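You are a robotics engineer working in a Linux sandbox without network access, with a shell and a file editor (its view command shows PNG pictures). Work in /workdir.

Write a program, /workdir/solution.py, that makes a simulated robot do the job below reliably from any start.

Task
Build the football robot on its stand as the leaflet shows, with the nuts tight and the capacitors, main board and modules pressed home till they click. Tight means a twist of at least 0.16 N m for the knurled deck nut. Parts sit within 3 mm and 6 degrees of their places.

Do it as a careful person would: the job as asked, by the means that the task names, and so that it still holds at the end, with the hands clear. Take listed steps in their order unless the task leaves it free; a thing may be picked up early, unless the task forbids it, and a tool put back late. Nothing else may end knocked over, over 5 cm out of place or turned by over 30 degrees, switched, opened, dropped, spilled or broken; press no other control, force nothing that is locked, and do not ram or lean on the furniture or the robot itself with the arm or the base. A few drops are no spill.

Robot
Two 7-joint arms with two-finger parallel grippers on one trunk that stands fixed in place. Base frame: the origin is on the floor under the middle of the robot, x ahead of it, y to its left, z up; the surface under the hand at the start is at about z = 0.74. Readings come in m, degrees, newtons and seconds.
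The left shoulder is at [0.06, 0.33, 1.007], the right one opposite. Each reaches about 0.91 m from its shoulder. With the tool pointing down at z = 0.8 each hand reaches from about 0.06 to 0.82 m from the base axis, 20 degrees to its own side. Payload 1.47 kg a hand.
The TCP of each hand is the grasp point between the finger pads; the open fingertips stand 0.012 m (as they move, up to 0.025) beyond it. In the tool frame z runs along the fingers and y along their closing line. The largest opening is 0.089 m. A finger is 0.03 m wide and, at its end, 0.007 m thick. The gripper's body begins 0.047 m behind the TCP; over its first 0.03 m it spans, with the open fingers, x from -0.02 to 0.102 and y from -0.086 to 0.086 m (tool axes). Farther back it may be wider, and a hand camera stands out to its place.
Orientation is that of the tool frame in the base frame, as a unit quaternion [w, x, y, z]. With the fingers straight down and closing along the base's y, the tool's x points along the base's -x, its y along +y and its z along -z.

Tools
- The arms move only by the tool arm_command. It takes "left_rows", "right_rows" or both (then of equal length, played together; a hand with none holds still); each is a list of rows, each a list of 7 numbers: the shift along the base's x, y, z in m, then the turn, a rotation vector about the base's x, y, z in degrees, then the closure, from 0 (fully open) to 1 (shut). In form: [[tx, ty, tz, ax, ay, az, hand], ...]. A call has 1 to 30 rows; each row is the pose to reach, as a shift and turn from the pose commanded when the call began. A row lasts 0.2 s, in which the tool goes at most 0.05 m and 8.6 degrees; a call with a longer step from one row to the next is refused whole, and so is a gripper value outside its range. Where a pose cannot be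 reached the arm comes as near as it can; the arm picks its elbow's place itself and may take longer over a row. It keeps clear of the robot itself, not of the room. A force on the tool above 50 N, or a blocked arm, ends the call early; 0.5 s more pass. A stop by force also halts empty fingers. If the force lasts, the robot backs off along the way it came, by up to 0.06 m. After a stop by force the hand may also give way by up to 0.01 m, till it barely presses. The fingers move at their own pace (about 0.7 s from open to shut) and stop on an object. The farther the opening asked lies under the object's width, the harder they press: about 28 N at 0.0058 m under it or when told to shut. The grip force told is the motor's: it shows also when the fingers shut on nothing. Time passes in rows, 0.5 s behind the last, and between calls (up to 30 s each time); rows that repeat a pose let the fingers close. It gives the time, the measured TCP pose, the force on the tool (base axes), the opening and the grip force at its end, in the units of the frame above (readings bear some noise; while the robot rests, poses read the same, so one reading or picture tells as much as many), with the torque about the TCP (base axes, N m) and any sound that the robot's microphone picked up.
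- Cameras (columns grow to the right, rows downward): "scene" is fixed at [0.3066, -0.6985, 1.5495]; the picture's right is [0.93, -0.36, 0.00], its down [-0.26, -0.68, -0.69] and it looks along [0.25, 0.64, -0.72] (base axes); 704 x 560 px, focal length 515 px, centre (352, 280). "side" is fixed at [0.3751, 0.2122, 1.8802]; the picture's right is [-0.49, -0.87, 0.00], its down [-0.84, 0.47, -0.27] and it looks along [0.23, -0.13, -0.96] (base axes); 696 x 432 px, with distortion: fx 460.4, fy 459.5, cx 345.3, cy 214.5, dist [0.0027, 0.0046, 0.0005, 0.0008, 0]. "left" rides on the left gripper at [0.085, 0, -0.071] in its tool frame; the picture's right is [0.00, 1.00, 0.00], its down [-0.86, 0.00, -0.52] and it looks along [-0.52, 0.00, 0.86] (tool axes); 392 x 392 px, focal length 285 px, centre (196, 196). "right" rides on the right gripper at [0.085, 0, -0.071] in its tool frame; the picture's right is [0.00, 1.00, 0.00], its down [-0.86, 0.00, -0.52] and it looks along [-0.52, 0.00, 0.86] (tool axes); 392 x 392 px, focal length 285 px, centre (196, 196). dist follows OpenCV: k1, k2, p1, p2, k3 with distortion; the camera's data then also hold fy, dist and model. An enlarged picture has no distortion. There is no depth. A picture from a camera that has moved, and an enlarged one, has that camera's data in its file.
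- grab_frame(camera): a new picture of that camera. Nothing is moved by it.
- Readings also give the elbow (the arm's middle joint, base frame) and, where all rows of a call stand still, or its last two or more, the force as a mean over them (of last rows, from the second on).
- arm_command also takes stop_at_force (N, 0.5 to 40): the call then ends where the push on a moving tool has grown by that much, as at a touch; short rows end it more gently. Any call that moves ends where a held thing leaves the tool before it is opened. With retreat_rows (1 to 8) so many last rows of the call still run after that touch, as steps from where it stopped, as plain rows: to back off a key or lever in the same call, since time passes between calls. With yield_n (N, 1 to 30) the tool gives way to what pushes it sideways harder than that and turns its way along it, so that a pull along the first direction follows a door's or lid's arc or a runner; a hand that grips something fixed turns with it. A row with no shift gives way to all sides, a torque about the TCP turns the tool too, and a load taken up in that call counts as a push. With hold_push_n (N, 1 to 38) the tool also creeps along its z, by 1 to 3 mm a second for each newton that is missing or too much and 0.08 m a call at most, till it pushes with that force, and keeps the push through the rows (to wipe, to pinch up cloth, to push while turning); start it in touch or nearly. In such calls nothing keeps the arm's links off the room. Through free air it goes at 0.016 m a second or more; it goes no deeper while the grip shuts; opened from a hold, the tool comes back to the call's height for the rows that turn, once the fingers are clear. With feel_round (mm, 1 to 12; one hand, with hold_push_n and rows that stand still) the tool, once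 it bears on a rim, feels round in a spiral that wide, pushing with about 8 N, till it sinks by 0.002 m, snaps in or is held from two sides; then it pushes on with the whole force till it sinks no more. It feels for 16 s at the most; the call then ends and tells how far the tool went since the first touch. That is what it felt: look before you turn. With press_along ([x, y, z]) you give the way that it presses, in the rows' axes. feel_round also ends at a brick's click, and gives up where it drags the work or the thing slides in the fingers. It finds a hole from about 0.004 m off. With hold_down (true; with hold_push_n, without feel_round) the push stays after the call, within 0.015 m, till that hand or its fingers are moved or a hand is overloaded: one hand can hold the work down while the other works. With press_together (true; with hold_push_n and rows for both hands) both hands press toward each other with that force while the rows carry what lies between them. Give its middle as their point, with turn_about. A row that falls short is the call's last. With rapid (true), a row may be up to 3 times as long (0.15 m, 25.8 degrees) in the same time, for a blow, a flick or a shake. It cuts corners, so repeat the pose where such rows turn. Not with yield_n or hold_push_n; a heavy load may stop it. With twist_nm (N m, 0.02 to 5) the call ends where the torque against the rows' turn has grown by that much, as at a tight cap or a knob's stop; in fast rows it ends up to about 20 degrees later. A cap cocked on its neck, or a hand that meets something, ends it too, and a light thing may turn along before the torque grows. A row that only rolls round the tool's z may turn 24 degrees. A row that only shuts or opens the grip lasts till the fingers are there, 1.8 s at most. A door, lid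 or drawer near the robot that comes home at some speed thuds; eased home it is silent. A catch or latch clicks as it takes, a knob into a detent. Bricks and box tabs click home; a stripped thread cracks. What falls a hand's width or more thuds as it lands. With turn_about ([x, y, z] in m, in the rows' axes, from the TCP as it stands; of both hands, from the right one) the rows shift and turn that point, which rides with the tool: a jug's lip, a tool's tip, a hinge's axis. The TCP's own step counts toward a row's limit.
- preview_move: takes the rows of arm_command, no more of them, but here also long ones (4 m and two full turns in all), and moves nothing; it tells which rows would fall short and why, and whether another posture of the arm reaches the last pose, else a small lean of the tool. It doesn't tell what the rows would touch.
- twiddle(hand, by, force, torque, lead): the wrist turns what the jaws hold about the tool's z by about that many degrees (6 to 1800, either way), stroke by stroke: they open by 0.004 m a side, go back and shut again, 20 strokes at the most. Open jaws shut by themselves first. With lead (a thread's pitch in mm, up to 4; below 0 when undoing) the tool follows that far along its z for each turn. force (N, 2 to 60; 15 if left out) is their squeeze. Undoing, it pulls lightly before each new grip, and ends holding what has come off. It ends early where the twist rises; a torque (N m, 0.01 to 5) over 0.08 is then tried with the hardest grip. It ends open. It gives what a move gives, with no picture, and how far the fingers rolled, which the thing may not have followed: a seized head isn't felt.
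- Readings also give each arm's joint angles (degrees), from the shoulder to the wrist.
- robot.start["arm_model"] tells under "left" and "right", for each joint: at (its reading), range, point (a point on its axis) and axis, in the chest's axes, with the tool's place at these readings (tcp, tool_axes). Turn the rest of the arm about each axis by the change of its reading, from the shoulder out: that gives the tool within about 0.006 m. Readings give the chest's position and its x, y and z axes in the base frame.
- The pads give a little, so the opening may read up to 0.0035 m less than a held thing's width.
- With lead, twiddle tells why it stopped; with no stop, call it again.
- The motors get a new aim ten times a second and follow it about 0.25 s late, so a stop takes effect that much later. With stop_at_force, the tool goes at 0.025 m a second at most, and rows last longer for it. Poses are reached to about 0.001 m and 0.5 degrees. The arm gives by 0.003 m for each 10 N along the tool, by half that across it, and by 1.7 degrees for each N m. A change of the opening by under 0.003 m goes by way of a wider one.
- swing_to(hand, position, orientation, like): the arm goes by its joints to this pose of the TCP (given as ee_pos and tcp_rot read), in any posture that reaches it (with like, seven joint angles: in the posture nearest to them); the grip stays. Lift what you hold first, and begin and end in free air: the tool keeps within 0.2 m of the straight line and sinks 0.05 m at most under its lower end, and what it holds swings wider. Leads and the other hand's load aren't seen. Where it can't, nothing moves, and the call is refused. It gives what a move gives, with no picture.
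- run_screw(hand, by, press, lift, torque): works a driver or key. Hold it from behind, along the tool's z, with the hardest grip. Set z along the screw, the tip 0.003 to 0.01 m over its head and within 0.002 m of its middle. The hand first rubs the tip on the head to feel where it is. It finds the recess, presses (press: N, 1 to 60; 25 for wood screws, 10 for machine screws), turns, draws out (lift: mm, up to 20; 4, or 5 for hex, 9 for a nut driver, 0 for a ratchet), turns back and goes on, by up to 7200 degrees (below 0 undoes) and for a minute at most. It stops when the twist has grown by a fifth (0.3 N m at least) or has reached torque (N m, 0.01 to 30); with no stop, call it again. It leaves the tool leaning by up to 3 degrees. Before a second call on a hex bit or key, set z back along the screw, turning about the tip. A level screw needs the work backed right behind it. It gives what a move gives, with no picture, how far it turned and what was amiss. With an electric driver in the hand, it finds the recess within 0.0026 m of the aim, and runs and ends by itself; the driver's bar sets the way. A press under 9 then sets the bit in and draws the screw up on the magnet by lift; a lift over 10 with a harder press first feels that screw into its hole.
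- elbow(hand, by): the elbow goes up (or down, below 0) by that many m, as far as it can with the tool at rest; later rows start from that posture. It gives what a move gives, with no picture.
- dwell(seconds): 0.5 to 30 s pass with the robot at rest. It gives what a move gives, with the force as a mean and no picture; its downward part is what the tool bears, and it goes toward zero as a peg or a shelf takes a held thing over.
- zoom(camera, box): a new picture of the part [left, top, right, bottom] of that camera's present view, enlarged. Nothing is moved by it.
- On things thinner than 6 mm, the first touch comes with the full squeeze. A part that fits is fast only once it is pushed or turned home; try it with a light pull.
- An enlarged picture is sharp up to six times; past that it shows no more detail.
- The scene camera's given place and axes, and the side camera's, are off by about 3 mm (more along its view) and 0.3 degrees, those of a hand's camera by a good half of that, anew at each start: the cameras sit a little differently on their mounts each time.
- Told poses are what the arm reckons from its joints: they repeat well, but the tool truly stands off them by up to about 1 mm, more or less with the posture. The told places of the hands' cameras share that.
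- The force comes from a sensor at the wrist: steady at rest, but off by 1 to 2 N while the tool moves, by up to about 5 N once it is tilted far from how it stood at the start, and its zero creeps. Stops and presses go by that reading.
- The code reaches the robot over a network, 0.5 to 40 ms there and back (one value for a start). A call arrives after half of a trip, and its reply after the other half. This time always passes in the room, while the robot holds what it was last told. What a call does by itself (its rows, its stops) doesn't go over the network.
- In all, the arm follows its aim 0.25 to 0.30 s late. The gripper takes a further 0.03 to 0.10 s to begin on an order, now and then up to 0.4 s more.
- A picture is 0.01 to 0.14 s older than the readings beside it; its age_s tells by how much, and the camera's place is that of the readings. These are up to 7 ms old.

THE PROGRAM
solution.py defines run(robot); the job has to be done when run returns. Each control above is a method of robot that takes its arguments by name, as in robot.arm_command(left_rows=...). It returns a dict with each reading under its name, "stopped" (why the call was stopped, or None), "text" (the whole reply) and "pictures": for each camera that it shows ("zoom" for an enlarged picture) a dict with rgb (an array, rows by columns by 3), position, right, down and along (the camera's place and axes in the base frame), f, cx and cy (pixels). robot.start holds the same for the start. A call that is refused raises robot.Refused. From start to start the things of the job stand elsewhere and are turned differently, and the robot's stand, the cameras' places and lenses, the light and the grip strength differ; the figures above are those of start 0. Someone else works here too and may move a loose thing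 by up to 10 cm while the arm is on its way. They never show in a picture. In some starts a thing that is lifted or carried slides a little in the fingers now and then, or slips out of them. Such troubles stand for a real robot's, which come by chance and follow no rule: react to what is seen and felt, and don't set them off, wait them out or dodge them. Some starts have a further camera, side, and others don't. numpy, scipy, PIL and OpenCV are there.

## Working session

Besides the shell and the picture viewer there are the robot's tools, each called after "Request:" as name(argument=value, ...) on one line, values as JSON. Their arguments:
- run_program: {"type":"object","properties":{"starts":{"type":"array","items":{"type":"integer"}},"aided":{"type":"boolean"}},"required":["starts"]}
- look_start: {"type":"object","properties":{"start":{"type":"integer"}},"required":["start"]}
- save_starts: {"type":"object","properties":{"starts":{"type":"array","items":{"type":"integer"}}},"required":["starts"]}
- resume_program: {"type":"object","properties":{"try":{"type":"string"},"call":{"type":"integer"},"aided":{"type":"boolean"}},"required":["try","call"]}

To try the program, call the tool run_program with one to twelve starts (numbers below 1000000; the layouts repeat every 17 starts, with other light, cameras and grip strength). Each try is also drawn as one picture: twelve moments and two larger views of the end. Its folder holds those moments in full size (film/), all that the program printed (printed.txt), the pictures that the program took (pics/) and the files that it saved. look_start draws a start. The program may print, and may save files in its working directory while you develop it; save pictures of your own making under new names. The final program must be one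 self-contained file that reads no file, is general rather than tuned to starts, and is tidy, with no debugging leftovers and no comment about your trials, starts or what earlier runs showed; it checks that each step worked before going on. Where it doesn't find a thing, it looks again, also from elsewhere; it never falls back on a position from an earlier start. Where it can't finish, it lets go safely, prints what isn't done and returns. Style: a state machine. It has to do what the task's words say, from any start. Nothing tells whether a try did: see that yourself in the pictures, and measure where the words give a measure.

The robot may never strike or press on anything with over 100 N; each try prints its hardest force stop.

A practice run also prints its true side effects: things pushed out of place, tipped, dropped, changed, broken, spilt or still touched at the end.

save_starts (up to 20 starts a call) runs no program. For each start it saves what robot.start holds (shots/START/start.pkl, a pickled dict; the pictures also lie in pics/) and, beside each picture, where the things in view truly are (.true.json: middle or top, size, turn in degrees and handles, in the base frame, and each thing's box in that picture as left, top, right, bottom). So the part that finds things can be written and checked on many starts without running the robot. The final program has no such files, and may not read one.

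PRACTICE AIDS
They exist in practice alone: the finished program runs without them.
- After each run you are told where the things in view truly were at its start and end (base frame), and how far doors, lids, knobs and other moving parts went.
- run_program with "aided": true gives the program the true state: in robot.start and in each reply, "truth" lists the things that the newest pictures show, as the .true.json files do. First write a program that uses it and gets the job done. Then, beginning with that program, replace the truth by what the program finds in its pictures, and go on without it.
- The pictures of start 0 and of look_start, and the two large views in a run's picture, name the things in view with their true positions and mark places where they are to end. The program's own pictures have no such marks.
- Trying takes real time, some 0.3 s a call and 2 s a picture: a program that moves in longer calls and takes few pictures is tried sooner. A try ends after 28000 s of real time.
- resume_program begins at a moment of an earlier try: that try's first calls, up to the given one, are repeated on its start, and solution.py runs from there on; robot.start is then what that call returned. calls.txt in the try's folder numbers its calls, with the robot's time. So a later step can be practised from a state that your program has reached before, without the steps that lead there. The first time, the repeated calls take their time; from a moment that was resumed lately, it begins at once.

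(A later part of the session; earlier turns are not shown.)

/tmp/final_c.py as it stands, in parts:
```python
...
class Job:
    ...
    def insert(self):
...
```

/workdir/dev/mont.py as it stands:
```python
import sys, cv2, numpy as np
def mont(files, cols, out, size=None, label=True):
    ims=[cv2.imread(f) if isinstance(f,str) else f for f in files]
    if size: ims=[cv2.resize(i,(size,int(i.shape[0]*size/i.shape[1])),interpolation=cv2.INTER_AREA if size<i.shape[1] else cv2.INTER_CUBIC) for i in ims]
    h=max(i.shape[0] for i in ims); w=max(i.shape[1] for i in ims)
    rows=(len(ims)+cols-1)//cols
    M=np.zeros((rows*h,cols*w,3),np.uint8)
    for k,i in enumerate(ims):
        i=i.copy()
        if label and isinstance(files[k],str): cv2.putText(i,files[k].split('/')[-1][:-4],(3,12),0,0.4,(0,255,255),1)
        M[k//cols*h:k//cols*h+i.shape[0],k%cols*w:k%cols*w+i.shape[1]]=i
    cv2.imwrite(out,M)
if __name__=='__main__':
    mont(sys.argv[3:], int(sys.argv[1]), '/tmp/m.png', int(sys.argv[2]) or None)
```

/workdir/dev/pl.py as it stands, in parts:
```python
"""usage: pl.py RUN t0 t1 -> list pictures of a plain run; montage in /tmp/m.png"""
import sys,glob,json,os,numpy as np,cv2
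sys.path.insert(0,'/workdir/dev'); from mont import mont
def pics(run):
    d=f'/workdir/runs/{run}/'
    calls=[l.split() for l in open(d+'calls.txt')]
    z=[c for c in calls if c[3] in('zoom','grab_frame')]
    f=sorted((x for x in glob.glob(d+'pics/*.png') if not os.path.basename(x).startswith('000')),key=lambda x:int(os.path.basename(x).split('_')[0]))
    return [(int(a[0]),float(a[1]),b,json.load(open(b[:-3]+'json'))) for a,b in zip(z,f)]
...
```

```bash
cd /workdir; cat src/50_planning.py
```

```text
# ---------------------------------------------------------------- the leaflet's steps and the grips for them

@dataclasses.dataclass(frozen=True, eq=False)
class Step:
    name: str
    host: str               # the part that it is fitted to
    seat: np.ndarray        # in the host's frame
    entry: float            # how high over its seat the part begins to engage
    rise: float             # how high over its seat it is free of all the rest
    ways: int = 1           # in how many turned ways it fits
    finish: str = "rest"    # or "click", or "screw"

    def __str__(self):
        return {"rest": "fit the {}", "click": "press the {} home", "screw": "screw the {} tight"}[self.finish].format(self.name)


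STEPS = [Step("solenoid", "chassis", shift(0, -17), 7, 85), Step("dribbler", "chassis", shift(0, -60), 8, 85, 2),
         *[Step("drive", "chassis", T, 8, 85) for T in WHEELS],
         *[Step("capacitor", "chassis", shift(x, 2), 8, 85, 24, "click") for x in (34, -34)],
         *[Step("sleeve", "chassis", shift(*post), POST_HEIGHT, 85, 24) for post in POSTS],
         Step("deck", "chassis", shift(z=DECK_LEVEL), 15, 30),
         *[Step("nut", "deck", shift(*post, DECK_THICK), 12.5, 28, 24, "screw") for post in POSTS],
         Step("board", "deck", shift(0, -28, DECK_THICK), 10.5, 28, 1, "click"),
         Step("gyro", "board", shift(33, 0, 13.9), 5.6, 30, 2, "click"),
         Step("radio", "board", shift(-33, 0, 13.9), 5.6, 30, 2, "click"),
         Step("battery", "deck", shift(0, 68.5, -DECK_LEVEL), DECK_TOP, 85)]


@dataclasses.dataclass(frozen=True, eq=False)
class Grip:
    tool: np.ndarray        # the tool's pose in the part's frame
    width: float
    flaw: float = 0.0       # how much worse it is than a deep and square one
    final: bool = False     # whether the part can be fitted from it


ALONG_X, ALONG_Y, ALL_ROUND = (90, 270), (0, 180), range(0, 360, 15)
SQUARE, SLIGHT, STEEP, ANY_PITCH = (0,), (-12, 0, 12), range(-60, 61, 12), range(-180, 180, 12)


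def grips(centre, width, bite, yaws, pitches=ANY_PITCH, final=False, aside=0):
    """Grips round a point of a part; the fingertips reach beyond that point by the bite."""
    return [Grip(tool_pose(centre, yaw, pitch) @ shift(x, 0, bite - tip_depth(width)), width,
                 final * abs(pitch) / 25 + max(2 - bite, 0) / 12 + aside / 25, final)
            for yaw in yaws for pitch in pitches for x in {aside, -aside}]


def pinch(points, normals, x, depth):
    """Where pads that are set so meet a surface, given in the tool's axes: both sides, and the stretch that they share."""
    between = (np.abs(points[:, 0] - x) < 15) & (points[:, 2] < depth)
    on_pads = between & (np.abs(points[:, 0] - x) < 13) & (np.abs(points[:, 2] - depth + 16) < 15)
    sides = points[between, 1].min(initial=99), points[between, 1].max(initial=-99)
    spots = [points[on_pads & (np.abs(points[:, 1] - y) < 0.5) & (way * normals[:, 1] > 0.97)] for y, way in zip(sides, (-1, 1))]
    lo, hi = (np.max([spot.min(0, initial=999) for spot in spots], 0), np.min([spot.max(0, initial=-999) for spot in spots], 0))
    return sides, lo[[0, 2]], hi[[0, 2]]


def makeshift_grips(shape, part):
    """Grips between any two opposite faces or flanks of a part that lies as no usual grip suits it."""
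    found, skin = [], shape.skin[0]
    for axis in [Z, *(turn(Z, a)[:3, 1] for a in range(0, 180, 18 if shape.round else 90))]:
        down = -part[2, :3] + axis * (part[2, :3] @ axis)
        for pitch in STEEP if np.linalg.norm(down) > 0.91 else ():
            frame = pose(rot=np.array([np.cross(axis, unit(down)), axis, unit(down)]).T) @ turn(Y, pitch)
            points, normals, middle = (rows @ frame[:3, :3] for rows in (skin[:, :3], skin[:, 3:6], shape.middle))
            top = points[:, 2].min()
            for x, depth in itertools.product(spread(points[:, 0].min() - 10, points[:, 0].max() + 10, 8),
                                              top + np.array([4, 6, 8, 10, 13, 17, 23, 30])):
                (left, right), lo, hi = pinch(points, normals, x, depth)
                if (hi > lo - 1).all() and np.linalg.norm(hi - lo) > 4 and 8 < right - left < FULL_OPENING - 8:
                    flaw = np.linalg.norm((lo + hi) / 2 - middle[[0, 2]]) / 30 + 4 / np.linalg.norm(hi - lo) + 1 / (depth - lo[1])
                    tool = frame @ shift(x, (left + right) / 2, depth - tip_depth(right - left))
                    found += [Grip(tool @ turn(Z, spin), right - left, flaw) for spin in (0, 180)]
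    return found


def module_grips(wide, deep):
    return [grip for width, yaws in ((wide, ALONG_X), (deep, ALONG_Y)) for grip in
            grips((0, 0, 10), width, 5, yaws, SQUARE, True)
            + grips((0, 0, 10), width, 2, yaws) + grips((0, 0, 10), width, -3, yaws)]


GRIPS = {
    "solenoid": grips((0, 0, 15), 26, 5, ALONG_X, SQUARE, True) + grips((0, 0, 15), 26, 5, ALONG_X, STEEP)
    + grips((0, -10, 14), 70, 1, ALONG_Y),
    "dribbler": grips((0, 0, 48), 16, 9, ALONG_Y, SLIGHT, True) + grips((0, 0, 48), 16, 9, ALONG_Y, STEEP)
    + grips((0, 0, 42), 76, 5, ALONG_X) + grips((0, 0, 34), 76, -6, ALONG_X),
    "drive": grips((10.3, 0, 38), 36.4, 10, ALONG_X, SLIGHT, True) + grips((10.3, 0, 38), 36.4, 10, ALONG_X)
    + grips((10.3, 0, 32), 36.4, 2, ALONG_X) + grips((24.1, 0, 21.2), 56.6, 7, ALONG_Y),
    "capacitor": grips((0, 0, 45), 22, 4, ALL_ROUND, SQUARE, True) + grips((0, 0, 34), 22, 5, ALL_ROUND, STEEP)
    + grips((0, 0, 30), 22, 5, ALONG_Y) + grips((0, 0, 36), 22, 6, ALONG_Y, aside=8),
    "sleeve": grips((0, 0, 50), 12.9, 8, ALL_ROUND, SLIGHT, True) + grips((0, 0, 46), 12.9, 4, ALL_ROUND, STEEP)
    + grips((0, 0, 29), 12.9, 4, ALONG_Y) + grips((0, 0, 46), 12.9, 3, ALONG_Y, aside=11),
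    "deck": grips((0, -27.85, 8), 13.9, 4.3, ALONG_Y, SQUARE, True) + grips((0, -27.85, 9.5), 13.9, 1.5, ALONG_Y, (-15, 15)),
    "nut": grips((0, 0, 9), 22.6, 5, ALL_ROUND, SQUARE, True) + grips((0, 0, 9), 22.6, 2, ALL_ROUND, range(-24, 25, 12))
    + [grip for aside in (0, 6, 11) for grip in grips((0, 0, 9.2), 22.6, 1.5, ALONG_Y, aside=aside)],
    "board": grips((0, 0, 23), 22.1, 5, ALONG_X + ALONG_Y, SQUARE, True)
    + grips((0, 0, 25), 22.1, 2, ALONG_Y, range(-24, 25, 12)) + grips((0, 0, 13), 56, 1, ALONG_Y),
    "gyro": module_grips(22.8, 22.8),
    "radio": module_grips(19.8, 25.8),
    "battery": grips((0, 0, 84), 18.4, 10, ALONG_Y, SLIGHT, True) + grips((0, 0, 86), 34.8, 8, ALONG_X, range(-36, 37, 12), True)
    + grips((0, 0, 62), 18.4, 6, ALONG_Y) + grips((0, 0, 62), 34.8, 3, ALONG_X) + grips((0, 0, 62), 34.8, -5, ALONG_X),
}
STANDING = {"drive": turn(Y, -13)}
HOVER, LIFT = 70.0, 45.0
ROUNDABOUT = 9.0    # the cost of having to put a part down once more


def lowest(shape, T):
    return apply(T, shape.corners)[:, 2].min()


def hand_gap(tool, opening, others):
    """About how near the fingers and the palm come to other things or to the table."""
    return min(min(gap(shape, tool, others), lowest(shape, tool) - TABLE + 0.7) for shape in (fingers(round(opening)), PALM))


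def handy(tool):
    """Whether the tool points down steeply enough, with both fingers about equally high."""
    return angle(tool[:3, 2], -Z) < 66 and abs(tool[2, 1]) < 0.42


def cheapest(ways):
    return sorted((way for way in ways if way[0] < np.inf), key=lambda way: way[0])


@dataclasses.dataclass
class Plan:
    hand: Hand
    grip: Grip
    opening: float          # of the fingers on their way to the part
    goal: np.ndarray        # the part's pose when it is let go
    final: bool


class Planner:
    """Finds a grip that takes a part to its seat, or else to a place where it can be gripped anew."""

    def __init__(self, scene, hands, thing, step, shunned):
        """The more often no plan was found, the less heed is paid to loose things that were not seen for sure."""
        self.scene, self.hands, self.thing, self.step, self.shunned = scene, hands, thing, step, shunned
        self.shape, self.grips, self.rooms = thing.kind.shape, GRIPS[step.name], {}
        self.standing = STANDING.get(step.name, np.eye(4))
        least = np.interp(sum(hand is None for hand, _ in shunned), (0, 1, 3), (0, LIKELY, SURE))
        self.others = [other.body for other in scene.things
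                       if other is not thing and (other.merit >= least or other.seated or not other.kind.loose)]

    def room(self, tool, width, part, play):
        """The best opening for coming to a part or leaving it, and the room that the hand then has."""
        key = (tool.round(1) + 0).tobytes(), width, play
        if key not in self.rooms:
            best = width, min(hand_gap(tool, width, self.others), gap(PALM, tool, [(self.shape, part)]))
            options = []
            for opening in (min(width + extra, FULL_OPENING) for extra in play if best[1] > 0.8):
                room = min(hand_gap(tool @ shift(z=-back), opening, self.others) for back in (0, 20, 45, 80))
                options.append((min(room, best[1] + 2, 0.5 * (opening - width) + 3 * (len(play) == 1)), opening))
                if room > 0.5 * (opening - width):
                    break
            self.rooms[key] = max(options)[::-1] if options else best
        return self.rooms[key]

    def effort(self, hand, part, grip, rise=LIFT):
        """How hard it is to reach a grip, and to lift the part from there; inf if that cannot be done."""
        tool = part @ grip.tool
        strain = max(hand.strain(tool), *(0.93 * hand.stretch(T) for T in (shift(z=rise) @ tool, tool @ shift(z=-HOVER))))
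        failures = sum(max(1 - apart(tool, T)[1] / 50, 0) for other, T in self.shunned
                       if other is hand and apart(tool, T)[0] < 30)
        across = max(-hand.side * tool[1, 3] - 120, 0) / 200
        return strain ** 3 + (angle(tool[:3, 2], -Z) / 50) ** 2 + across + 0.6 * failures if strain < 1 else np.inf

    def cramp(self, part, grip, play=(16, 10, 6)):
        room = self.room(part @ grip.tool, grip.width, part, play)[1]
        return 1.5 * max(1 - room / 5, 0) ** 2 if room > 0.8 else np.inf

    def picks(self, part, grips, count=10):
        """Cost, hand and grip of the best ways to take up a part; grips tells a further cost for each."""
        ways, found = [], []
        for grip, cost in grips.items():
            tool = part @ grip.tool
            if handy(tool) and lowest(fingers(round(grip.width)), tool) > TABLE:
                cost += grip.flaw + abs(tool[2, 1])
                ways += [(cost + self.effort(hand, part, grip), hand, grip) for hand in self.hands]
        for cost, hand, grip in cheapest(ways):
            if len(found) < count or cost < found[count - 1][0]:
                found = cheapest(found + [(cost + self.cramp(part, grip), hand, grip)])
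        return found[:count]

    def fittings(self):
        """For each hand and final grip, the cost of the best way to hold the part at its seat, and that seat."""
        seat, table, efforts = self.scene.all(self.step.host)[0].pose @ self.step.seat, {}, {}
        for hand, grip in itertools.product(self.hands, (grip for grip in self.grips if grip.final)):
            ways = []
            for part in (seat @ turn(Z, 360 * k / self.step.ways) for k in range(self.step.ways)):
                key = hand, ((part @ grip.tool).round(1) + 0).tobytes()
                if key not in efforts:
                    cost = self.effort(hand, part, grip, self.step.rise)
                    efforts[key] = cost + self.cramp(part, grip, (5,)) if cost < np.inf else cost
                ways.append((efforts[key], part))
            for way in cheapest(ways)[:1]:
                table[hand, grip] = way
        return table

    def to_seat(self, part):
        """Cost, hand and grip of the ways that take a part straight to its seat."""
        return cheapest((cost + self.fittings[hand, grip][0], hand, grip)
                        for cost, hand, grip in self.picks(part, {grip: 0 for _, grip in self.fittings}, 40)
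                        if (hand, grip) in self.fittings)

    def seating_cost(self, part):
        return min((cost for cost, _, _ in self.to_seat(part)), default=ROUNDABOUT)

    def standing_cost(self, part):
        """The cost of taking a part up so that it can be stood on the table."""
        return min((cost for cost, _, _ in self.picks(part, self.standing_grips, 1)), default=np.inf)

    def standing_grips(self):
        return {grip: 0 for grip in self.grips if self.lowered(self.standing, grip)[1] < 5}

    def free_places(self):
        """Some places on either side of the stand with room round them, near the part if possible."""
        stand, here = self.scene.all("chassis")[0].pose[:3, 3], self.thing.middle
        grid = np.array([[x, y, TABLE + 8] for x in np.arange(self.scene.table[0] + 40 + self.shape.radius, 720, 25)
                         for y in np.arange(-500, 501, 25)])
        room = np.min([cKDTree(apply(T, shape.cloud)[:, :2]).query(grid[:, :2])[0]
                       for shape, T in self.scene.bodies(self.thing)], 0) - self.shape.radius
        cost = (np.maximum(70 - room, 0) / 35) ** 2 + np.abs(grid[:, 0] - 500) / 300 \
            + np.abs(grid[:, 1] - stand[1]) / 700 + np.linalg.norm(grid - here, axis=1) / 500
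        places = []
        for k in np.argsort(cost):
            same_side = [place for _, place in places if (place[1] > stand[1]) == (grid[k, 1] > stand[1])]
            if room[k] > 12 and len(same_side) < 4 and all(np.linalg.norm(grid[k] - place) > 110 for place in same_side):
                places.append((cost[k], grid[k]))
        return places

    def lowered(self, attitude, grip):
        """The part in this attitude as near the table as it and the hand can come, and how far it then has to fall."""
        part = shift(z=TABLE - lowest(self.shape, attitude)) @ attitude
        tool = part @ grip.tool
        if not handy(tool) or abs(tool[2, 1]) > 0.3:
            return part, np.inf
        fall = max(TABLE + 1 - min(lowest(shape, tool) for shape in (fingers(round(grip.width)), PALM)), 0)
        return shift(z=fall) @ part, fall

    @staticmethod
    def righted(grip):
        """The most nearly upright attitude that a part can be given in this grip."""
        return max((tool_pose((0, 0, 0), 0, pitch) @ inv(grip.tool) for pitch in STEEP), key=lambda T: T[2, 2])

    def by_way_of(self, picks, attitude, onward):
        """Ways to put the part down from one of the picks, in the attitude for its grip; onward tells the cost from there."""
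        ways, checked, after = [], [], {}
        for pick, hand, grip in picks:
            low, fall = self.lowered(attitude(grip), grip)
            for (cost, place), yaw in itertools.product(self.free_places, range(0, 360, 20)):
                goal = shift(*place[:2]) @ turn(Z, yaw) @ shift(*-apply(low, self.shape.middle)[:2]) @ low
                ways.append((cost + pick + self.effort(hand, goal, grip), hand, grip, goal, shift(z=-fall) @ goal))
        for cost, hand, grip, goal, rest in cheapest(ways):
            if (len(checked) >= 6 and cost > checked[0][0]) or sum(cost < ROUNDABOUT for cost in after.values()) > 25:
                break
            cost, key = cost + self.cramp(goal, grip, (10,)), rest.round(1).tobytes()
            if cost < np.inf:
                if key not in after:
                    after[key] = onward(rest) if onward else 0
                checked = cheapest(checked + [(cost + 0.5 * after[key], hand, grip, goal)])
        return checked

    def plan(self):
        """The best plan for the part as it lies: to its seat, stood up, moved as it is, or at least turned more upright."""
        part = self.thing.pose

        def plan(hand, grip, goal, final):
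            return Plan(hand, grip, self.room(part @ grip.tool, grip.width, part, (16, 10, 6))[0], goal, final)

        for _, hand, grip in self.to_seat(part):
            return plan(hand, grip, self.fittings[hand, grip][1], True)
        for makeshift in (False, True) if self.fittings else ():
            choice = makeshift_grips(self.shape, part) if makeshift else self.grips
            choice = [grip for _, _, grip in self.picks(part, dict.fromkeys(choice, 0), 150)] if makeshift else choice
            for attitude, onward, most in ((lambda grip: self.standing, self.seating_cost, 5),
                                           (lambda grip: pose(rot=part[:3, :3]), self.standing_cost, 2),
                                           (self.righted, None, 30)):
                falls = {grip: self.lowered(attitude(grip), grip)[1] for grip in choice if handy(part @ grip.tool)}
                grips = {grip: fall / (most + 2) + angle(attitude(grip)[:3, 2], Z) / 15
                         for grip, fall in falls.items() if fall < most}
                for _, hand, grip, goal in self.by_way_of(self.picks(part, grips), attitude, onward):
                    return plan(hand, grip, goal, False)
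        return None

    def put_down(self, hand, grip):
        """A plan for freeing the hand of the part that it holds in this grip, if there is any."""
        for attitude, onward in ((lambda grip: self.standing, self.seating_cost), (self.righted, None)):
            if self.lowered(attitude(grip), grip)[1] < 30:
                for _, _, _, goal in self.by_way_of([(0, hand, grip)], attitude, onward):
                    return Plan(hand, grip, grip.width, goal, False)
        return None
```

```bash
cd /workdir; cat > /tmp/endm.py <<'E'
import sys,cv2,glob
sys.path.insert(0,'/workdir/dev')
from pl import pics
from mont import mont
ims=[]
for r in sorted(glob.glob('/workdir/runs/036_*')):
    r=r.split('/')[-1]
    n,t,f,j=pics(r)[-1]
    im=cv2.imread(f); print(r,n,t,f.split('/')[-1],im.shape)
    im=cv2.resize(im,(380,380),interpolation=cv2.INTER_AREA)
    cv2.putText(im,r,(2,14),0,0.5,(0,255,255),1); ims.append(im)
mont(ims,4,'/tmp/m.png')
E
python /tmp/endm.py; for r in runs/036_*; do echo == $r; tail -4 $r/printed.txt; done; ls runs/036_start69/film
```

```text
036_start69 995 2117.5 1057_zoom.png (392, 392, 3)
036_start70 580 1616.8 634_zoom.png (392, 392, 3)
036_start71 943 1928.5 1003_zoom.png (392, 392, 3)
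036_start72 992 2065.4 1053_zoom.png (392, 392, 3)
036_start73 1007 2226.3 1069_zoom.png (392, 392, 3)
036_start75 1071 2377.6 1131_zoom.png (392, 392, 3)
036_start83 998 2196.8 1060_zoom.png (392, 392, 3)
036_start84 1005 2157.1 1065_zoom.png (392, 392, 3)
== runs/036_start69
== runs/036_start70
not done: press the board home
not done: press the gyro home
not done: press the radio home
not done: fit the battery
== runs/036_start71
== runs/036_start72
align: stopped in row 13 (right hand): the held thing left the tool; the commanded pose is now the measured one
== runs/036_start73
pick: the fingers met something on their way to the drive
stage: stopped in row 12 (left hand): the held thing left the tool; the commanded pose is now the measured one
== runs/036_start75
pick: the fingers closed to 0 mm on the solenoid
stage: stopped in row 9 (left hand): the held thing left the tool; the commanded pose is now the measured one
pick: the nut has slipped out
== runs/036_start83
stage: stopped in row 25 (left hand): the held thing left the tool; the commanded pose is now the measured one
pick: the fingers closed to 0 mm on the nut
== runs/036_start84
pick: the fingers closed to 0 mm on the nut
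00_0s.png
01_86s.png
02_133s.png
03_225s.png
04_318s.png
05_510s.png
06_700s.png
07_1022s.png
08_1200s.png
09_1477s.png
10_1728s.png
11_2123s.png
```

View /tmp/m.png

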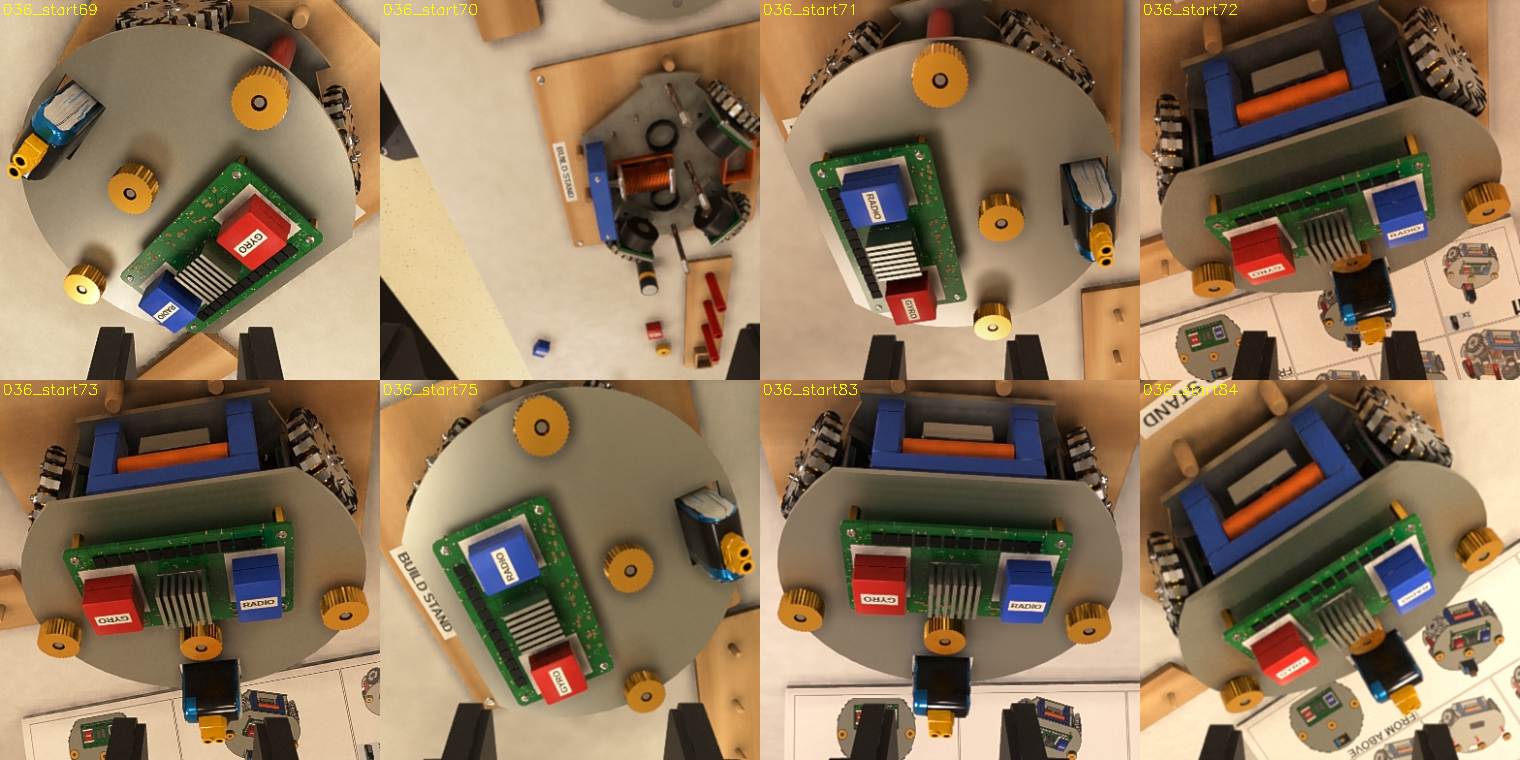

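```bash
cd /workdir; cat src/60_job.py
```

```text
# ---------------------------------------------------------------- the job

State = enum.Enum("State", "CALIBRATE SURVEY CHOOSE INSPECT PLAN PICK STAGE ALIGN INSERT PRESS SCREW VERIFY REVIEW "
                           "RECOVER FINISH DONE")
PATIENCE = 20       # how often a state may come up for one step
TWISTS = (0.24,) * 15 + (0.2, 0.2, 0.18, 0.18, 0.17, 0.17)     # N m, stroke by stroke: a weak grip slips at the highest
NUT_RUN = 6.0       # how far a nut runs down its post
OVERVIEW = (46, 0, 346, 300)


def centred(held, grip):
    """The pose that a part takes in the tool frame as the fingers close on it."""
    meant = held @ grip.tool
    square = pose(meant[:3, 3] * [1, 0, 1]) @ swing(meant[:3, 1], Y) @ pose(rot=meant[:3, :3])
    return square @ inv(grip.tool)


class Job:
    """The state machine: each state is a method that returns the next state."""

    def __init__(self, robot):
        self.scene, self.hands = Scene(), [Hand(robot, "left"), Hand(robot, "right")]
        self.hand = self.hands[1]           # the one that has the table to itself
        self.thing = self.place = None      # the part in hand or next in turn, and where to look for it
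        self.way = self.held = None         # the plan for it, and its pose in the tool frame while it is held
        self.fast, self.turned = False, 0   # whether it has clicked home or been screwed tight, and how far it has been turned
        self.visits, self.shunned = collections.Counter(), []

    def run(self):
        state = State.CALIBRATE
        while state is not State.DONE:
            state = self.advance(state)

    def advance(self, state):
        self.visits[self.step, state] += 1
        if self.visits[self.step, state] > PATIENCE:
            state = State.FINISH
        try:
            return getattr(self, state.name.lower())()
        except Exception as trouble:
            print(f"{state.name.lower()}: {trouble}")
            self.log("trouble", trouble)
            return State.DONE if state is State.FINISH else State.RECOVER

    @property
    def steps(self):
        """The steps that are still to do."""
        return [step for step in STEPS if not any(thing.seated is step for thing in self.scene.things)]

    @property
    def step(self):
        return next(iter(self.steps), None)

    @property
    def chassis(self):
        return self.scene.all("chassis")[0]

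    def seat(self, step, near):
        """The pose that a step's part is to have: of those that fit, the nearest to a given one."""
        seat = self.scene.all(step.host)[0].pose @ step.seat
        return min((seat @ turn(Z, 360 * k / step.ways) for k in range(step.ways)), key=lambda T: apart(T, near)[1])

    def tries(self, state):
        return self.visits[self.step, state]

    # -- getting about

    def use(self, hand):
        """Give the table to this hand."""
        if hand is not self.hand:
            self.park()
        self.hand = hand
        if hand.tangle > 115:
            self.park()

    def park(self, tangle=80):
        """Take the hand out of the way, and there untangle an arm that is tangled more than that."""
        hand = self.hand
        for goal in (hand.rest, pose(np.r_[hand.pose[:2, 3], 1080], hand.pose[:3, :3])):
            if apart(hand.pose, hand.rest)[0] > 20:
                with contextlib.suppress(OutOfReach):
                    self.fly(goal)
        if hand.tangle > tangle or apart(hand.pose, hand.rest)[0] > 20:
            hand.swing_to_rest()

    def travel(self, goal):
        """Fly to a pose, by way of the resting place if the arm gets tangled."""
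        try:
            self.fly(goal)
        except OutOfReach:
            if self.hand.tangle < 115:
                raise
            self.park()
            self.fly(goal)

    def fly(self, goal):
        """Up, across and down to a pose, over all that stands on the table."""
        if self.held is not None:
            return self.carry(goal)
        hand, level = self.hand, self.scene.level()
        hand.go(*(hand.raised(T, lambda points: level) for T in [hand.pose, *hand.route([goal], 150, 40)]), goal)

    def carry(self, goal):
        """Fly with a part in hand: no higher than need be and away from the edges, so that a fall does little harm."""
        hand, scene = self.hand, self.scene
        skyline, load = scene.skyline(self.thing), apply(self.held, self.thing.kind.shape.cloud)
        way = [hand.pose, *hand.route([scene.inland(hand.pose), scene.inland(goal), goal], 36, 6.5)]
        way = [hand.raised(T, skyline, load) for T in way]
        needed = ndimage.maximum_filter1d([T[2, 3] for T in way], 3)
        arch = np.minimum(np.maximum.accumulate(needed), np.maximum.accumulate(needed[::-1])[::-1])
        hand.go(*(hand.raised(shift(z=z - T[2, 3]) @ T, skyline, load) for z, T in zip(arch, way)), goal)

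    def outlooks(self, hand, point, distance, count):
        """Poses from which the hand's camera sees a point from well different sides; they vary from look to look."""
        options, level, bodies, rng = [], self.scene.level() + 15, self.scene.bodies(), self.scene.rng
        tall = [thing.body for thing in self.scene.things if np.linalg.norm(thing.middle - point) > 0.6 * thing.kind.shape.radius]
        for yaw, pitch, lean in itertools.product(np.arange(rng.uniform(0, 20), 360, 20), (-24, -12, 6), (0, 15, 30, 45)):
            T = hand.leaned(viewing(point, yaw, pitch, distance), lean, point)
            eye = (T @ HAND_CAMERA)[:3, 3]
            slant, strain = angle(eye - point, Z), hand.strain(T)
            if strain < 0.9 and slant < 60 and lowest(fingers(89), T) > level:
                hidden = first_hit(tall, eye, unit(point - eye)[None])[0][0] < distance - 25
                cost = 0.4 * strain ** 2 + abs(slant - 36) / 40 + lean / 100 + hidden + rng.uniform(0, 0.15)
                options.append((cost, eye - point, T))
        chosen = []
        while options and len(chosen) < count:
            best = min(range(len(options)), key=lambda k: options[k][0]
                       - sum(min(angle(options[k][1], sight), 60) for _, sight, _ in chosen) / 30)
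            option = options.pop(best)
            if hand_gap(option[2], FULL_OPENING, bodies) > 20:
                chosen.append(option)
        return sorted((T for _, _, T in chosen), key=lambda T: hand.winding(T) * np.sign(-hand.winding(hand.pose)))

    def look_round(self, point, reach, distance, count, hand=None):
        """Pictures of what lies within reach of a point."""
        hand = hand or min(self.hands, key=lambda hand: np.linalg.norm(point - hand.shoulder) - 40 * (hand is self.hand))
        self.use(hand)
        hand.raise_elbow()
        if hand.opening < 20:
            hand.open_to(FULL_OPENING)
        pictures = []
        for T in self.outlooks(hand, point, distance, count):
            with contextlib.suppress(OutOfReach):
                self.travel(T)
            pictures.append(hand.close_up(point[None], reach))
        return pictures

    # -- finding things

    def calibrate(self):
        """Find how each hand's camera sits; where the fingers do not stand out, try before other backgrounds."""
        for hand in self.hands:
            hand.open_to(FULL_OPENING)
            for y in (330, 440, 220):
                if hand.calibrate():
                    break
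                self.use(hand)
                self.travel(tool_pose((480, y * hand.side, 1060), 90 * hand.side))
        return State.SURVEY

    def survey(self):
        """Sweep the table with each hand's camera, by another path each time, since bare metal glares from some places."""
        pictures, sweep = [], sum(count for (_, state), count in self.visits.items() if state is State.SURVEY) - 1
        for hand in self.hands:
            self.use(hand)
            hand.open_to(FULL_OPENING)
            for k, y in enumerate((560, 455, 325, 195, 65)):
                x, lean = ((480, 10), (570, -1), (385, 19))[(k % 2 + 2 * sweep) % 3]
                eye = shift(x, (y - 15 * (sweep % 4)) * hand.side, 1185)
                camera = eye @ turn(Y, -lean) @ tool_pose((0, 0, 0), 90 * hand.side, 17)
                with contextlib.suppress(OutOfReach):
                    self.travel(camera @ shift(*-HAND_CAMERA[:3, 3]))
                pictures += [hand.picture((0, 0, 236, 236)), hand.picture((156, 0, 392, 236))]
            if hand is self.hands[0]:
                self.travel(tool_pose((540 - 15 * (sweep % 3), -10, 1120), 0, -30))
                pictures.append(hand.picture())
        self.scene.find_fixtures(pictures)
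        if not self.scene.all("chassis"):
            return State.SURVEY
        self.scene.take_in(pictures)
        if not self.loose():
            self.scene.take_in(pictures, fallen=KINDS[self.step.name])
        return State.REVIEW

    def loose(self):
        return [thing for thing in self.scene.all(self.step.name) if not thing.seated]

    def choose(self):
        self.way = None
        if not self.steps or not self.loose() and self.tries(State.SURVEY) >= 4:
            return State.FINISH
        if not self.loose():
            return State.INSPECT if self.tries(State.INSPECT) else State.SURVEY
        seat = self.seat(self.step, np.eye(4))[:3, 3]
        self.place = min((thing.middle for thing in self.loose()), key=lambda place: np.linalg.norm(place - seat) - 20 * place[2]
                         + 900 * sum(np.linalg.norm(T[:3, 3] - place) < 45 for hand, T in self.shunned if hand is None))
        return State.INSPECT

    def inspect(self):
        """Look closely at the part; where it is not there or does not lie as usual, look wider and for any way up."""
        kind, least = KINDS[self.step.name], LIKELY - 0.05 * (self.tries(State.INSPECT) - 1)
        for reach, distance in ((kind.shape.radius + 45, 270), (190, 400)):
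            pictures = self.look_round(self.place, reach, distance, 3)
            for fallen, doubt in ((None, SURE if self.shunned else LIKELY), (kind, 0)):
                self.scene.take_in(pictures, around(self.place, reach), fallen, doubt)
                near = [thing for thing in self.loose() if np.linalg.norm(thing.middle - self.place) < reach - 20]
                thing = min(near, key=lambda thing: np.linalg.norm(thing.middle - self.place), default=None)
                if thing and thing.merit > SURE and not self.scene.missing(kind):
                    break
            if thing and thing.merit > least:
                well_seen = distance < 300 and np.linalg.norm(thing.middle - self.place) < 30
                self.thing, self.place = thing, thing.middle
                return State.PLAN if well_seen else State.INSPECT
        return State.SURVEY if self.tries(State.SURVEY) < 4 else State.CHOOSE

    def planner(self):
        return Planner(self.scene, self.hands, self.thing, self.step, self.shunned)

    def on_post(self):
        """Whether the part in turn is a nut that already stands on its post, and so must not be pulled."""
        away = self.thing.middle - self.seat(self.step, np.eye(4))[:3, 3]
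        return self.step.finish == "screw" and np.hypot(*away[:2]) < 6 and away[2] > -5

    def plan(self):
        if self.on_post():
            level = self.seat(self.step, np.eye(4))[2, 3] + max(NUT_RUN - THREAD * self.turned / 360, 0)
            self.thing.pose = shift(*self.thing.middle[:2], level)
        elif self.thing.kind.shape.round:
            self.thing.pose = self.thing.pose @ turn(Z, heading(self.thing.pose[2, :2]))
        self.way = self.planner().plan()
        if self.way is None:
            self.shunned.append((None, pose(self.place)))
            return State.CHOOSE
        return State.PICK

    # -- handling

    def pick(self):
        hand, grip, thing = self.way.hand, self.way.grip, self.thing
        shape, others = thing.kind.shape, self.scene.bodies(thing)
        self.use(hand)
        hand.open_to(self.way.opening)
        self.travel(thing.pose @ grip.tool @ shift(z=-HOVER))
        picture = hand.close_up(apply(thing.pose, shape.corners))
        thing.pose, borne = refine(shape, thing.pose, [picture], (0.8, 0.8, 0.3, 0.3, 0.3, 0.1 if shape.round else 1), others)
        self.log("hover", borne, thing, picture)
        if borne < (0.4 if self.tries(State.PICK) < 5 else 0.25) * thing.borne:
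            return State.INSPECT
        tool = thing.pose @ grip.tool
        if not hand.feel_to(tool @ shift(z=-8), tool, force=7):
            raise Trouble(f"the fingers met something on their way to the {thing.kind.name}")
        hand.settle(tool)
        hand.open_to(0)
        self.log("grip", hand.opening, grip.width, hand.force)
        if not -3 < hand.opening - grip.width < 2:
            raise Trouble(f"the fingers closed to {hand.opening:.0f} mm on the {thing.kind.name}")
        self.held = centred(inv(hand.pose) @ thing.pose, grip)
        if self.way.final and self.on_post():
            return State.SCREW
        self.lift(LIFT)
        self.check_hold(0.8)
        return State.ALIGN if self.way.final else State.STAGE

    def lift(self, height):
        """Lift the held part straight up; if it is stuck, leave it."""
        start = self.hand.pose
        on_robot = np.linalg.norm((start - self.chassis.pose)[:2, 3]) < 100
        force, stride = (min(5 + self.tries(State.RECOVER), 9), 2) if on_robot else (14, 5)
        if not self.hand.feel_to(shift(z=height) @ start, force=force, stride=stride) and self.holds():
            self.hand.feel_to(start, force=18, stride=stride)
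            self.let_go(6)
            raise Trouble(f"the {self.thing.kind.name} does not come up")

    def holds(self):
        return self.held is not None and self.hand.opening > max(self.way.grip.width - 9, 5)

    def check_hold(self, depth=0.4):
        """See that the part is still in the fingers, and how it sits there; its depth may be off by that much."""
        hand, thing, shape = self.hand, self.thing, self.thing.kind.shape
        if not self.holds():
            raise Trouble(f"the {thing.kind.name} has slipped out")
        picture = hand.close_up(apply(hand.pose @ self.held, shape.corners), 10)
        tool = hand.tool_in(picture)

        def fit(held, slope, slide, *sigma):
            """The fit from a pose that has slid so far along the pads, at that slope to the fingers."""
            pivot = tool @ shift(z=tip_depth(hand.opening) - 6) @ turn(Y, slope)
            start = pose(slide * pivot[:3, 2]) @ tool @ held
            return refine(shape, start, [picture], (*sigma, 0.1 if shape.round else 0.5), self.scene.bodies(thing), pivot)

        T, borne = fit(self.held, 0, 0, 0.7, 0.4, depth, 0.4, 1.5)
        then, now = (heading(-S[2, [2, 0]]) for S in (thing.pose @ inv(self.held), tool))
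        slopes = np.linspace(then, now, 1 + round(abs(now - then) / 30))
        slid, borne_slid = max((fit(self.held, slope, slide, 1 + abs(slide) / 12, 0.4, 2.5, 0.5, 5)
                                for slide in (-4, 0, 5, 10, 15) for slope in slopes), key=lambda fit: fit[1])
        self.log("held", borne, offset(inv(tool) @ T, self.held), borne_slid, offset(inv(tool) @ slid, self.held), hand.opening, (picture, shape, T))
        if borne_slid > 1.12 * borne + 0.03:
            T, borne = fit(inv(tool) @ slid, 0, 0, 0.7, 0.4, 0.7, 0.4, 1.5)
            self.log("SLID", borne, (picture, shape, T))
        self.held, thing.pose = inv(tool) @ T, T
        if borne < 0.17:
            raise Trouble(f"the {thing.kind.name} does not sit in the fingers as it should")
        return picture

    def let_go(self, extra):
        hand = self.hand
        self.thing.pose, self.held = hand.pose @ self.held, None
        self.place = self.thing.middle
        hand.open_to(hand.opening + extra)
        hand.go(hand.pose @ shift(z=-HOVER), pace=0.4)

    def stage(self):
        """Put the part down on the table, to grip it anew."""
        hand, goal = self.hand, self.way.goal
        self.travel(shift(z=28) @ goal @ inv(self.held))
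        with contextlib.suppress(Trouble):
            self.check_hold()
        for force in (4, 6):
            if self.holds() and self.height() > 2.5:
                hand.feel_to(shift(z=-8) @ goal @ inv(self.held), force=force, stride=2)
                self.log("staged", hand.force, self.height())
        self.let_go(10)
        return State.INSPECT

    def refit(self, thing, pictures, width):
        """The level pose of the chassis or of a fitted part, as these pictures show it."""
        shape = CHASSIS if thing is self.chassis else thing.kind.shape
        lean, spin = (1.0, 1.5) if thing.kind.name == "deck" else (0.1, 0.8)
        sigma = width, width, 0.35, lean, lean, spin * width
        T, borne = refine(shape, thing.pose, pictures, sigma, self.scene.bodies(thing))
        self.log(thing.kind.name, borne, offset(T, thing.pose), (pictures[-1], shape, T))
        return levelled(T, thing.pose[2, 3]) if borne > 0.25 else thing.pose

    def track(self, pictures, width):
        """Follow the robot that is being built as it shifts on its stand."""
        topmost = next((deck for deck in self.scene.all("deck") if deck.seated), self.chassis)
        move = self.refit(topmost, pictures, width) @ inv(topmost.pose)
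        for thing in self.scene.things:
            if thing.seated or thing is self.chassis:
                thing.pose = move @ thing.pose
        for board in self.scene.all("board"):
            if board.seated:
                board.pose = self.refit(board, pictures, 0.4)

    def align(self):
        """Bring the part over its seat, and see the two together."""
        hand, step = self.hand, self.step
        self.travel(shift(z=step.rise) @ self.way.goal @ inv(self.held))
        self.check_hold()
        home = self.way.goal @ inv(self.held)
        if max(apart(home, self.way.goal @ self.way.grip.tool)) > 3:
            if hand.strain(home) > 1 or hand_gap(home, hand.opening + 5, self.scene.bodies(self.thing)) < 0.3:
                raise Trouble(f"the {step.name} has slid too far to be fitted")
        if step.rise > step.entry + 20:
            hand.go(shift(z=step.rise) @ home, pace=0.4)
        if not hand.feel_to(shift(z=step.entry + 8) @ home, force=8):
            raise Trouble(f"the {step.name} met something above its seat")
        self.track([self.check_hold(), hand.picture(OVERVIEW)], 1.0)
        self.way.goal = self.seat(step, self.way.goal)
        return State.INSERT

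    def height(self):
        """How high the held part is over the place where it is to be let go."""
        return (self.hand.pose @ self.held)[2, 3] - self.way.goal[2, 3]

    def insert(self):
        def entered():
            return self.height() < (4 if step.finish == "rest" else step.entry - 2) or step.finish == "click" and hand.clicked

        hand, step, home = self.hand, self.step, self.way.goal @ inv(self.held)
        hand.settle(shift(z=step.entry + 4) @ home)
        hand.heard.clear()
        self.log("over", self.height(), offset(hand.pose, home))
        hand.feel_to(shift(z=-3) @ home, force=5, stride=1.5)
        self.log("down", self.height(), offset(hand.pose, home), hand.force, bool(hand.stopped), hand.heard, hand.elbow.round())
        for _ in range(1 + (step.entry > 20)):
            if self.holds() and not entered():
                hand.play([hand.pose] * 3, hold_push_n=12, feel_round=3, press_along=[0, 0, -1])
                self.log("felt", self.height(), offset(hand.pose, home), hand.force, hand.text)
        if not self.holds() or not entered():
            raise Trouble(f"the {step.name} does not go in")
        self.fast, self.turned = False, 0
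        if step.finish == "rest":
            self.let_go(5)
        return {"rest": State.VERIFY, "click": State.PRESS, "screw": State.SCREW}[step.finish]

    def press(self):
        """Press the part home: as it is held, or else with the shut fingertips."""
        hand, shape = self.hand, self.thing.kind.shape
        if self.held is not None:
            if not hand.clicked:
                hand.feel_to(shift(z=-18) @ hand.pose, force=15, stride=1.5)
            self.log("pressed", self.height(), hand.force, hand.stopped, hand.heard)
            self.let_go(5)
        if not hand.clicked:
            top = self.way.goal @ pose(shape.corners[:, 2].max() * Z, self.way.grip.tool[:3, :3]) @ shift(z=-tip_depth(0))
            hand.open_to(0)
            self.travel(shift(z=self.step.entry + 8) @ top)
            hand.feel_to(shift(z=-25) @ top, force=32, stride=1.5)
            self.log("tips", offset(hand.pose, top), hand.force, hand.stopped, hand.heard)
            hand.go(shift(z=HOVER) @ top, pace=0.4)
            hand.open_to(self.way.opening)
        self.fast = hand.clicked
        return State.VERIFY

    def screw(self):
        """Run the nut down till it is tight; where it binds too soon or does not take, bring it off again."""
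        hand, grip = self.hand, self.way.grip
        tool = levelled(hand.pose @ self.held, self.way.goal[2, 3] + self.height()) @ grip.tool
        self.thing.pose, self.held, self.place = self.way.goal, None, self.way.goal[:3, 3]
        hand.open_to(grip.width + 8)
        hand.settle(tool)
        for twist in TWISTS:
            degrees = hand.stroke(tool, grip.width + 8, twist)
            self.turned += degrees
            tool[:2, 3] = (tool[:2, 3] + hand.pose[:2, 3]) / 2
            tool[2, 3] = max(tool[2, 3] - THREAD * degrees / 360, (self.way.goal @ grip.tool)[2, 3])
            self.log("stroke", twist, self.turned, offset(hand.pose, tool)[:3], hand.force, hand.torque[2], hand.opening)
            if abs(hand.opening - grip.width) > 3:
                raise Trouble("the nut is not on its post")
            if hand.stopped:
                break
        self.fast = bool(hand.stopped) and self.turned > 1400
        if hand.stopped and not self.fast:
            hand.unscrew()
        if not self.fast and hand.feel_to(shift(z=8) @ hand.pose, force=4, stride=1):
            self.held = inv(grip.tool)
            raise Trouble("the nut does not run down")
        hand.open_to(grip.width + 8)
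        hand.go(hand.pose @ shift(z=-HOVER), pace=0.4)
        return State.VERIFY

    # -- checking

    def sits(self, thing, step, pictures, width):
        """Whether these pictures show a part in its seat."""
        shape, seat = thing.kind.shape, self.seat(step, thing.pose)
        sigma = width, width, width, 2 * width, 2 * width, 0.1 if shape.round else 2 * width
        T, thing.borne = refine(shape, seat, pictures, sigma, self.scene.bodies(thing))
        distance, degrees = apart(T, seat)
        self.log("sits", thing.kind.name, thing.borne, offset(T, seat), (pictures[-1], shape, T))
        good = thing.borne > 0.24 and distance < 3 and degrees < 5.5
        thing.pose = levelled(T, seat[2, 3]) if good else T
        return good

    def look_over(self, count, hand=None):
        """Pictures of the robot from all round, and its pose by them."""
        pictures = self.look_round(self.chassis.pose[:3, 3] + 40 * Z, 105, 290, count, hand)
        self.track(pictures, 1.5)
        return pictures

    def verify(self):
        """See that the part is in its seat: from where the hand is, or in doubt from all round."""
        step, thing = self.step, self.thing
        thing.pose = self.way.goal
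        if step.finish == "screw" or not self.sits(thing, step, [self.hand.picture(OVERVIEW)], 1.0):
            thing.pose = self.way.goal
            if not self.sits(thing, step, self.look_over(3, self.hand), 1.5):
                if not self.fast and step.finish != "screw":
                    print(f"verify: the {step.name} is not in its seat")
                    self.place = thing.middle
                    return State.PLAN if thing.borne > 0.4 else State.INSPECT
                thing.pose = self.seat(step, thing.pose)
        if step.finish == "click" and not self.fast and self.tries(State.PRESS) < 3:
            self.way.goal = thing.pose
            return State.PRESS
        if step.finish != "rest" and not self.fast:
            print(f"perhaps not done: {step}")
        thing.seated, self.shunned, self.way, self.turned = step, [], None, 0
        return State.REVIEW if self.step is None or self.step.name == "deck" else State.CHOOSE

    def review(self):
        """Look the robot over: a part that has left its seat has to be fitted again."""
        covered = any(deck.seated for deck in self.scene.all("deck"))
        parts = [thing for thing in self.scene.things if thing.seated and thing.seated.finish == "rest"
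                 and (not covered or thing.kind.name == "battery")]
        for _ in range(2):
            pictures = self.look_over(3)
            parts = [thing for thing in parts if not self.sits(thing, thing.seated, pictures, 1.5)]
            if not parts:
                break
        for thing in parts:
            print(f"review: the {thing.kind.name} has left its seat")
            thing.seated = None
        return State.CHOOSE

    # -- setbacks and the end

    def recover(self):
        """Get the hand free, and choose where to go on."""
        hand, way = self.hand, self.way
        hand.open_to(0 if self.held is not None else hand.opening + 8 * (hand.closure > 0.99))
        if way:
            self.shunned.append((way.hand, (self.thing.pose if self.held is None else way.goal) @ way.grip.tool))
        if self.holds():
            self.lift(max(self.step.rise - self.height(), 3) if way.final else 20)
            if way.final and self.tries(State.ALIGN) % 3:
                return State.ALIGN
            self.way = self.planner().put_down(hand, Grip(inv(self.held), way.grip.width))
            if self.way and self.tries(State.RECOVER) < PATIENCE - 2:
                return State.STAGE
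            self.way = way
            return State.FINISH
        if self.held is not None:
            self.place = np.r_[apply(hand.pose @ self.held, self.thing.kind.shape.middle)[:2], TABLE + 20]
            self.held = None
            self.scene.things.remove(self.thing)
        if lowest(fingers(round(hand.opening)), hand.pose) < self.scene.level():
            with contextlib.suppress(OutOfReach):
                hand.go(hand.pose @ shift(z=-45), pace=0.4)
        if self.tries(State.RECOVER) % 3 == 0:
            self.park(0)
        self.way = None
        return State.SURVEY if not self.scene.all("chassis") else State.INSPECT if way else State.CHOOSE

    def finish(self):
        """Let go of what is still held, take the hands away, and tell what is not done."""
        for step in self.steps:
            print(f"not done: {step}")
        if self.holds():
            self.hand.feel_to(shift(z=-200) @ self.hand.pose, force=4)
            self.let_go(10)
        self.park()
        return State.DONE

    def log(self, *what):
        pass


def run(robot):
    Job(robot).run()
```

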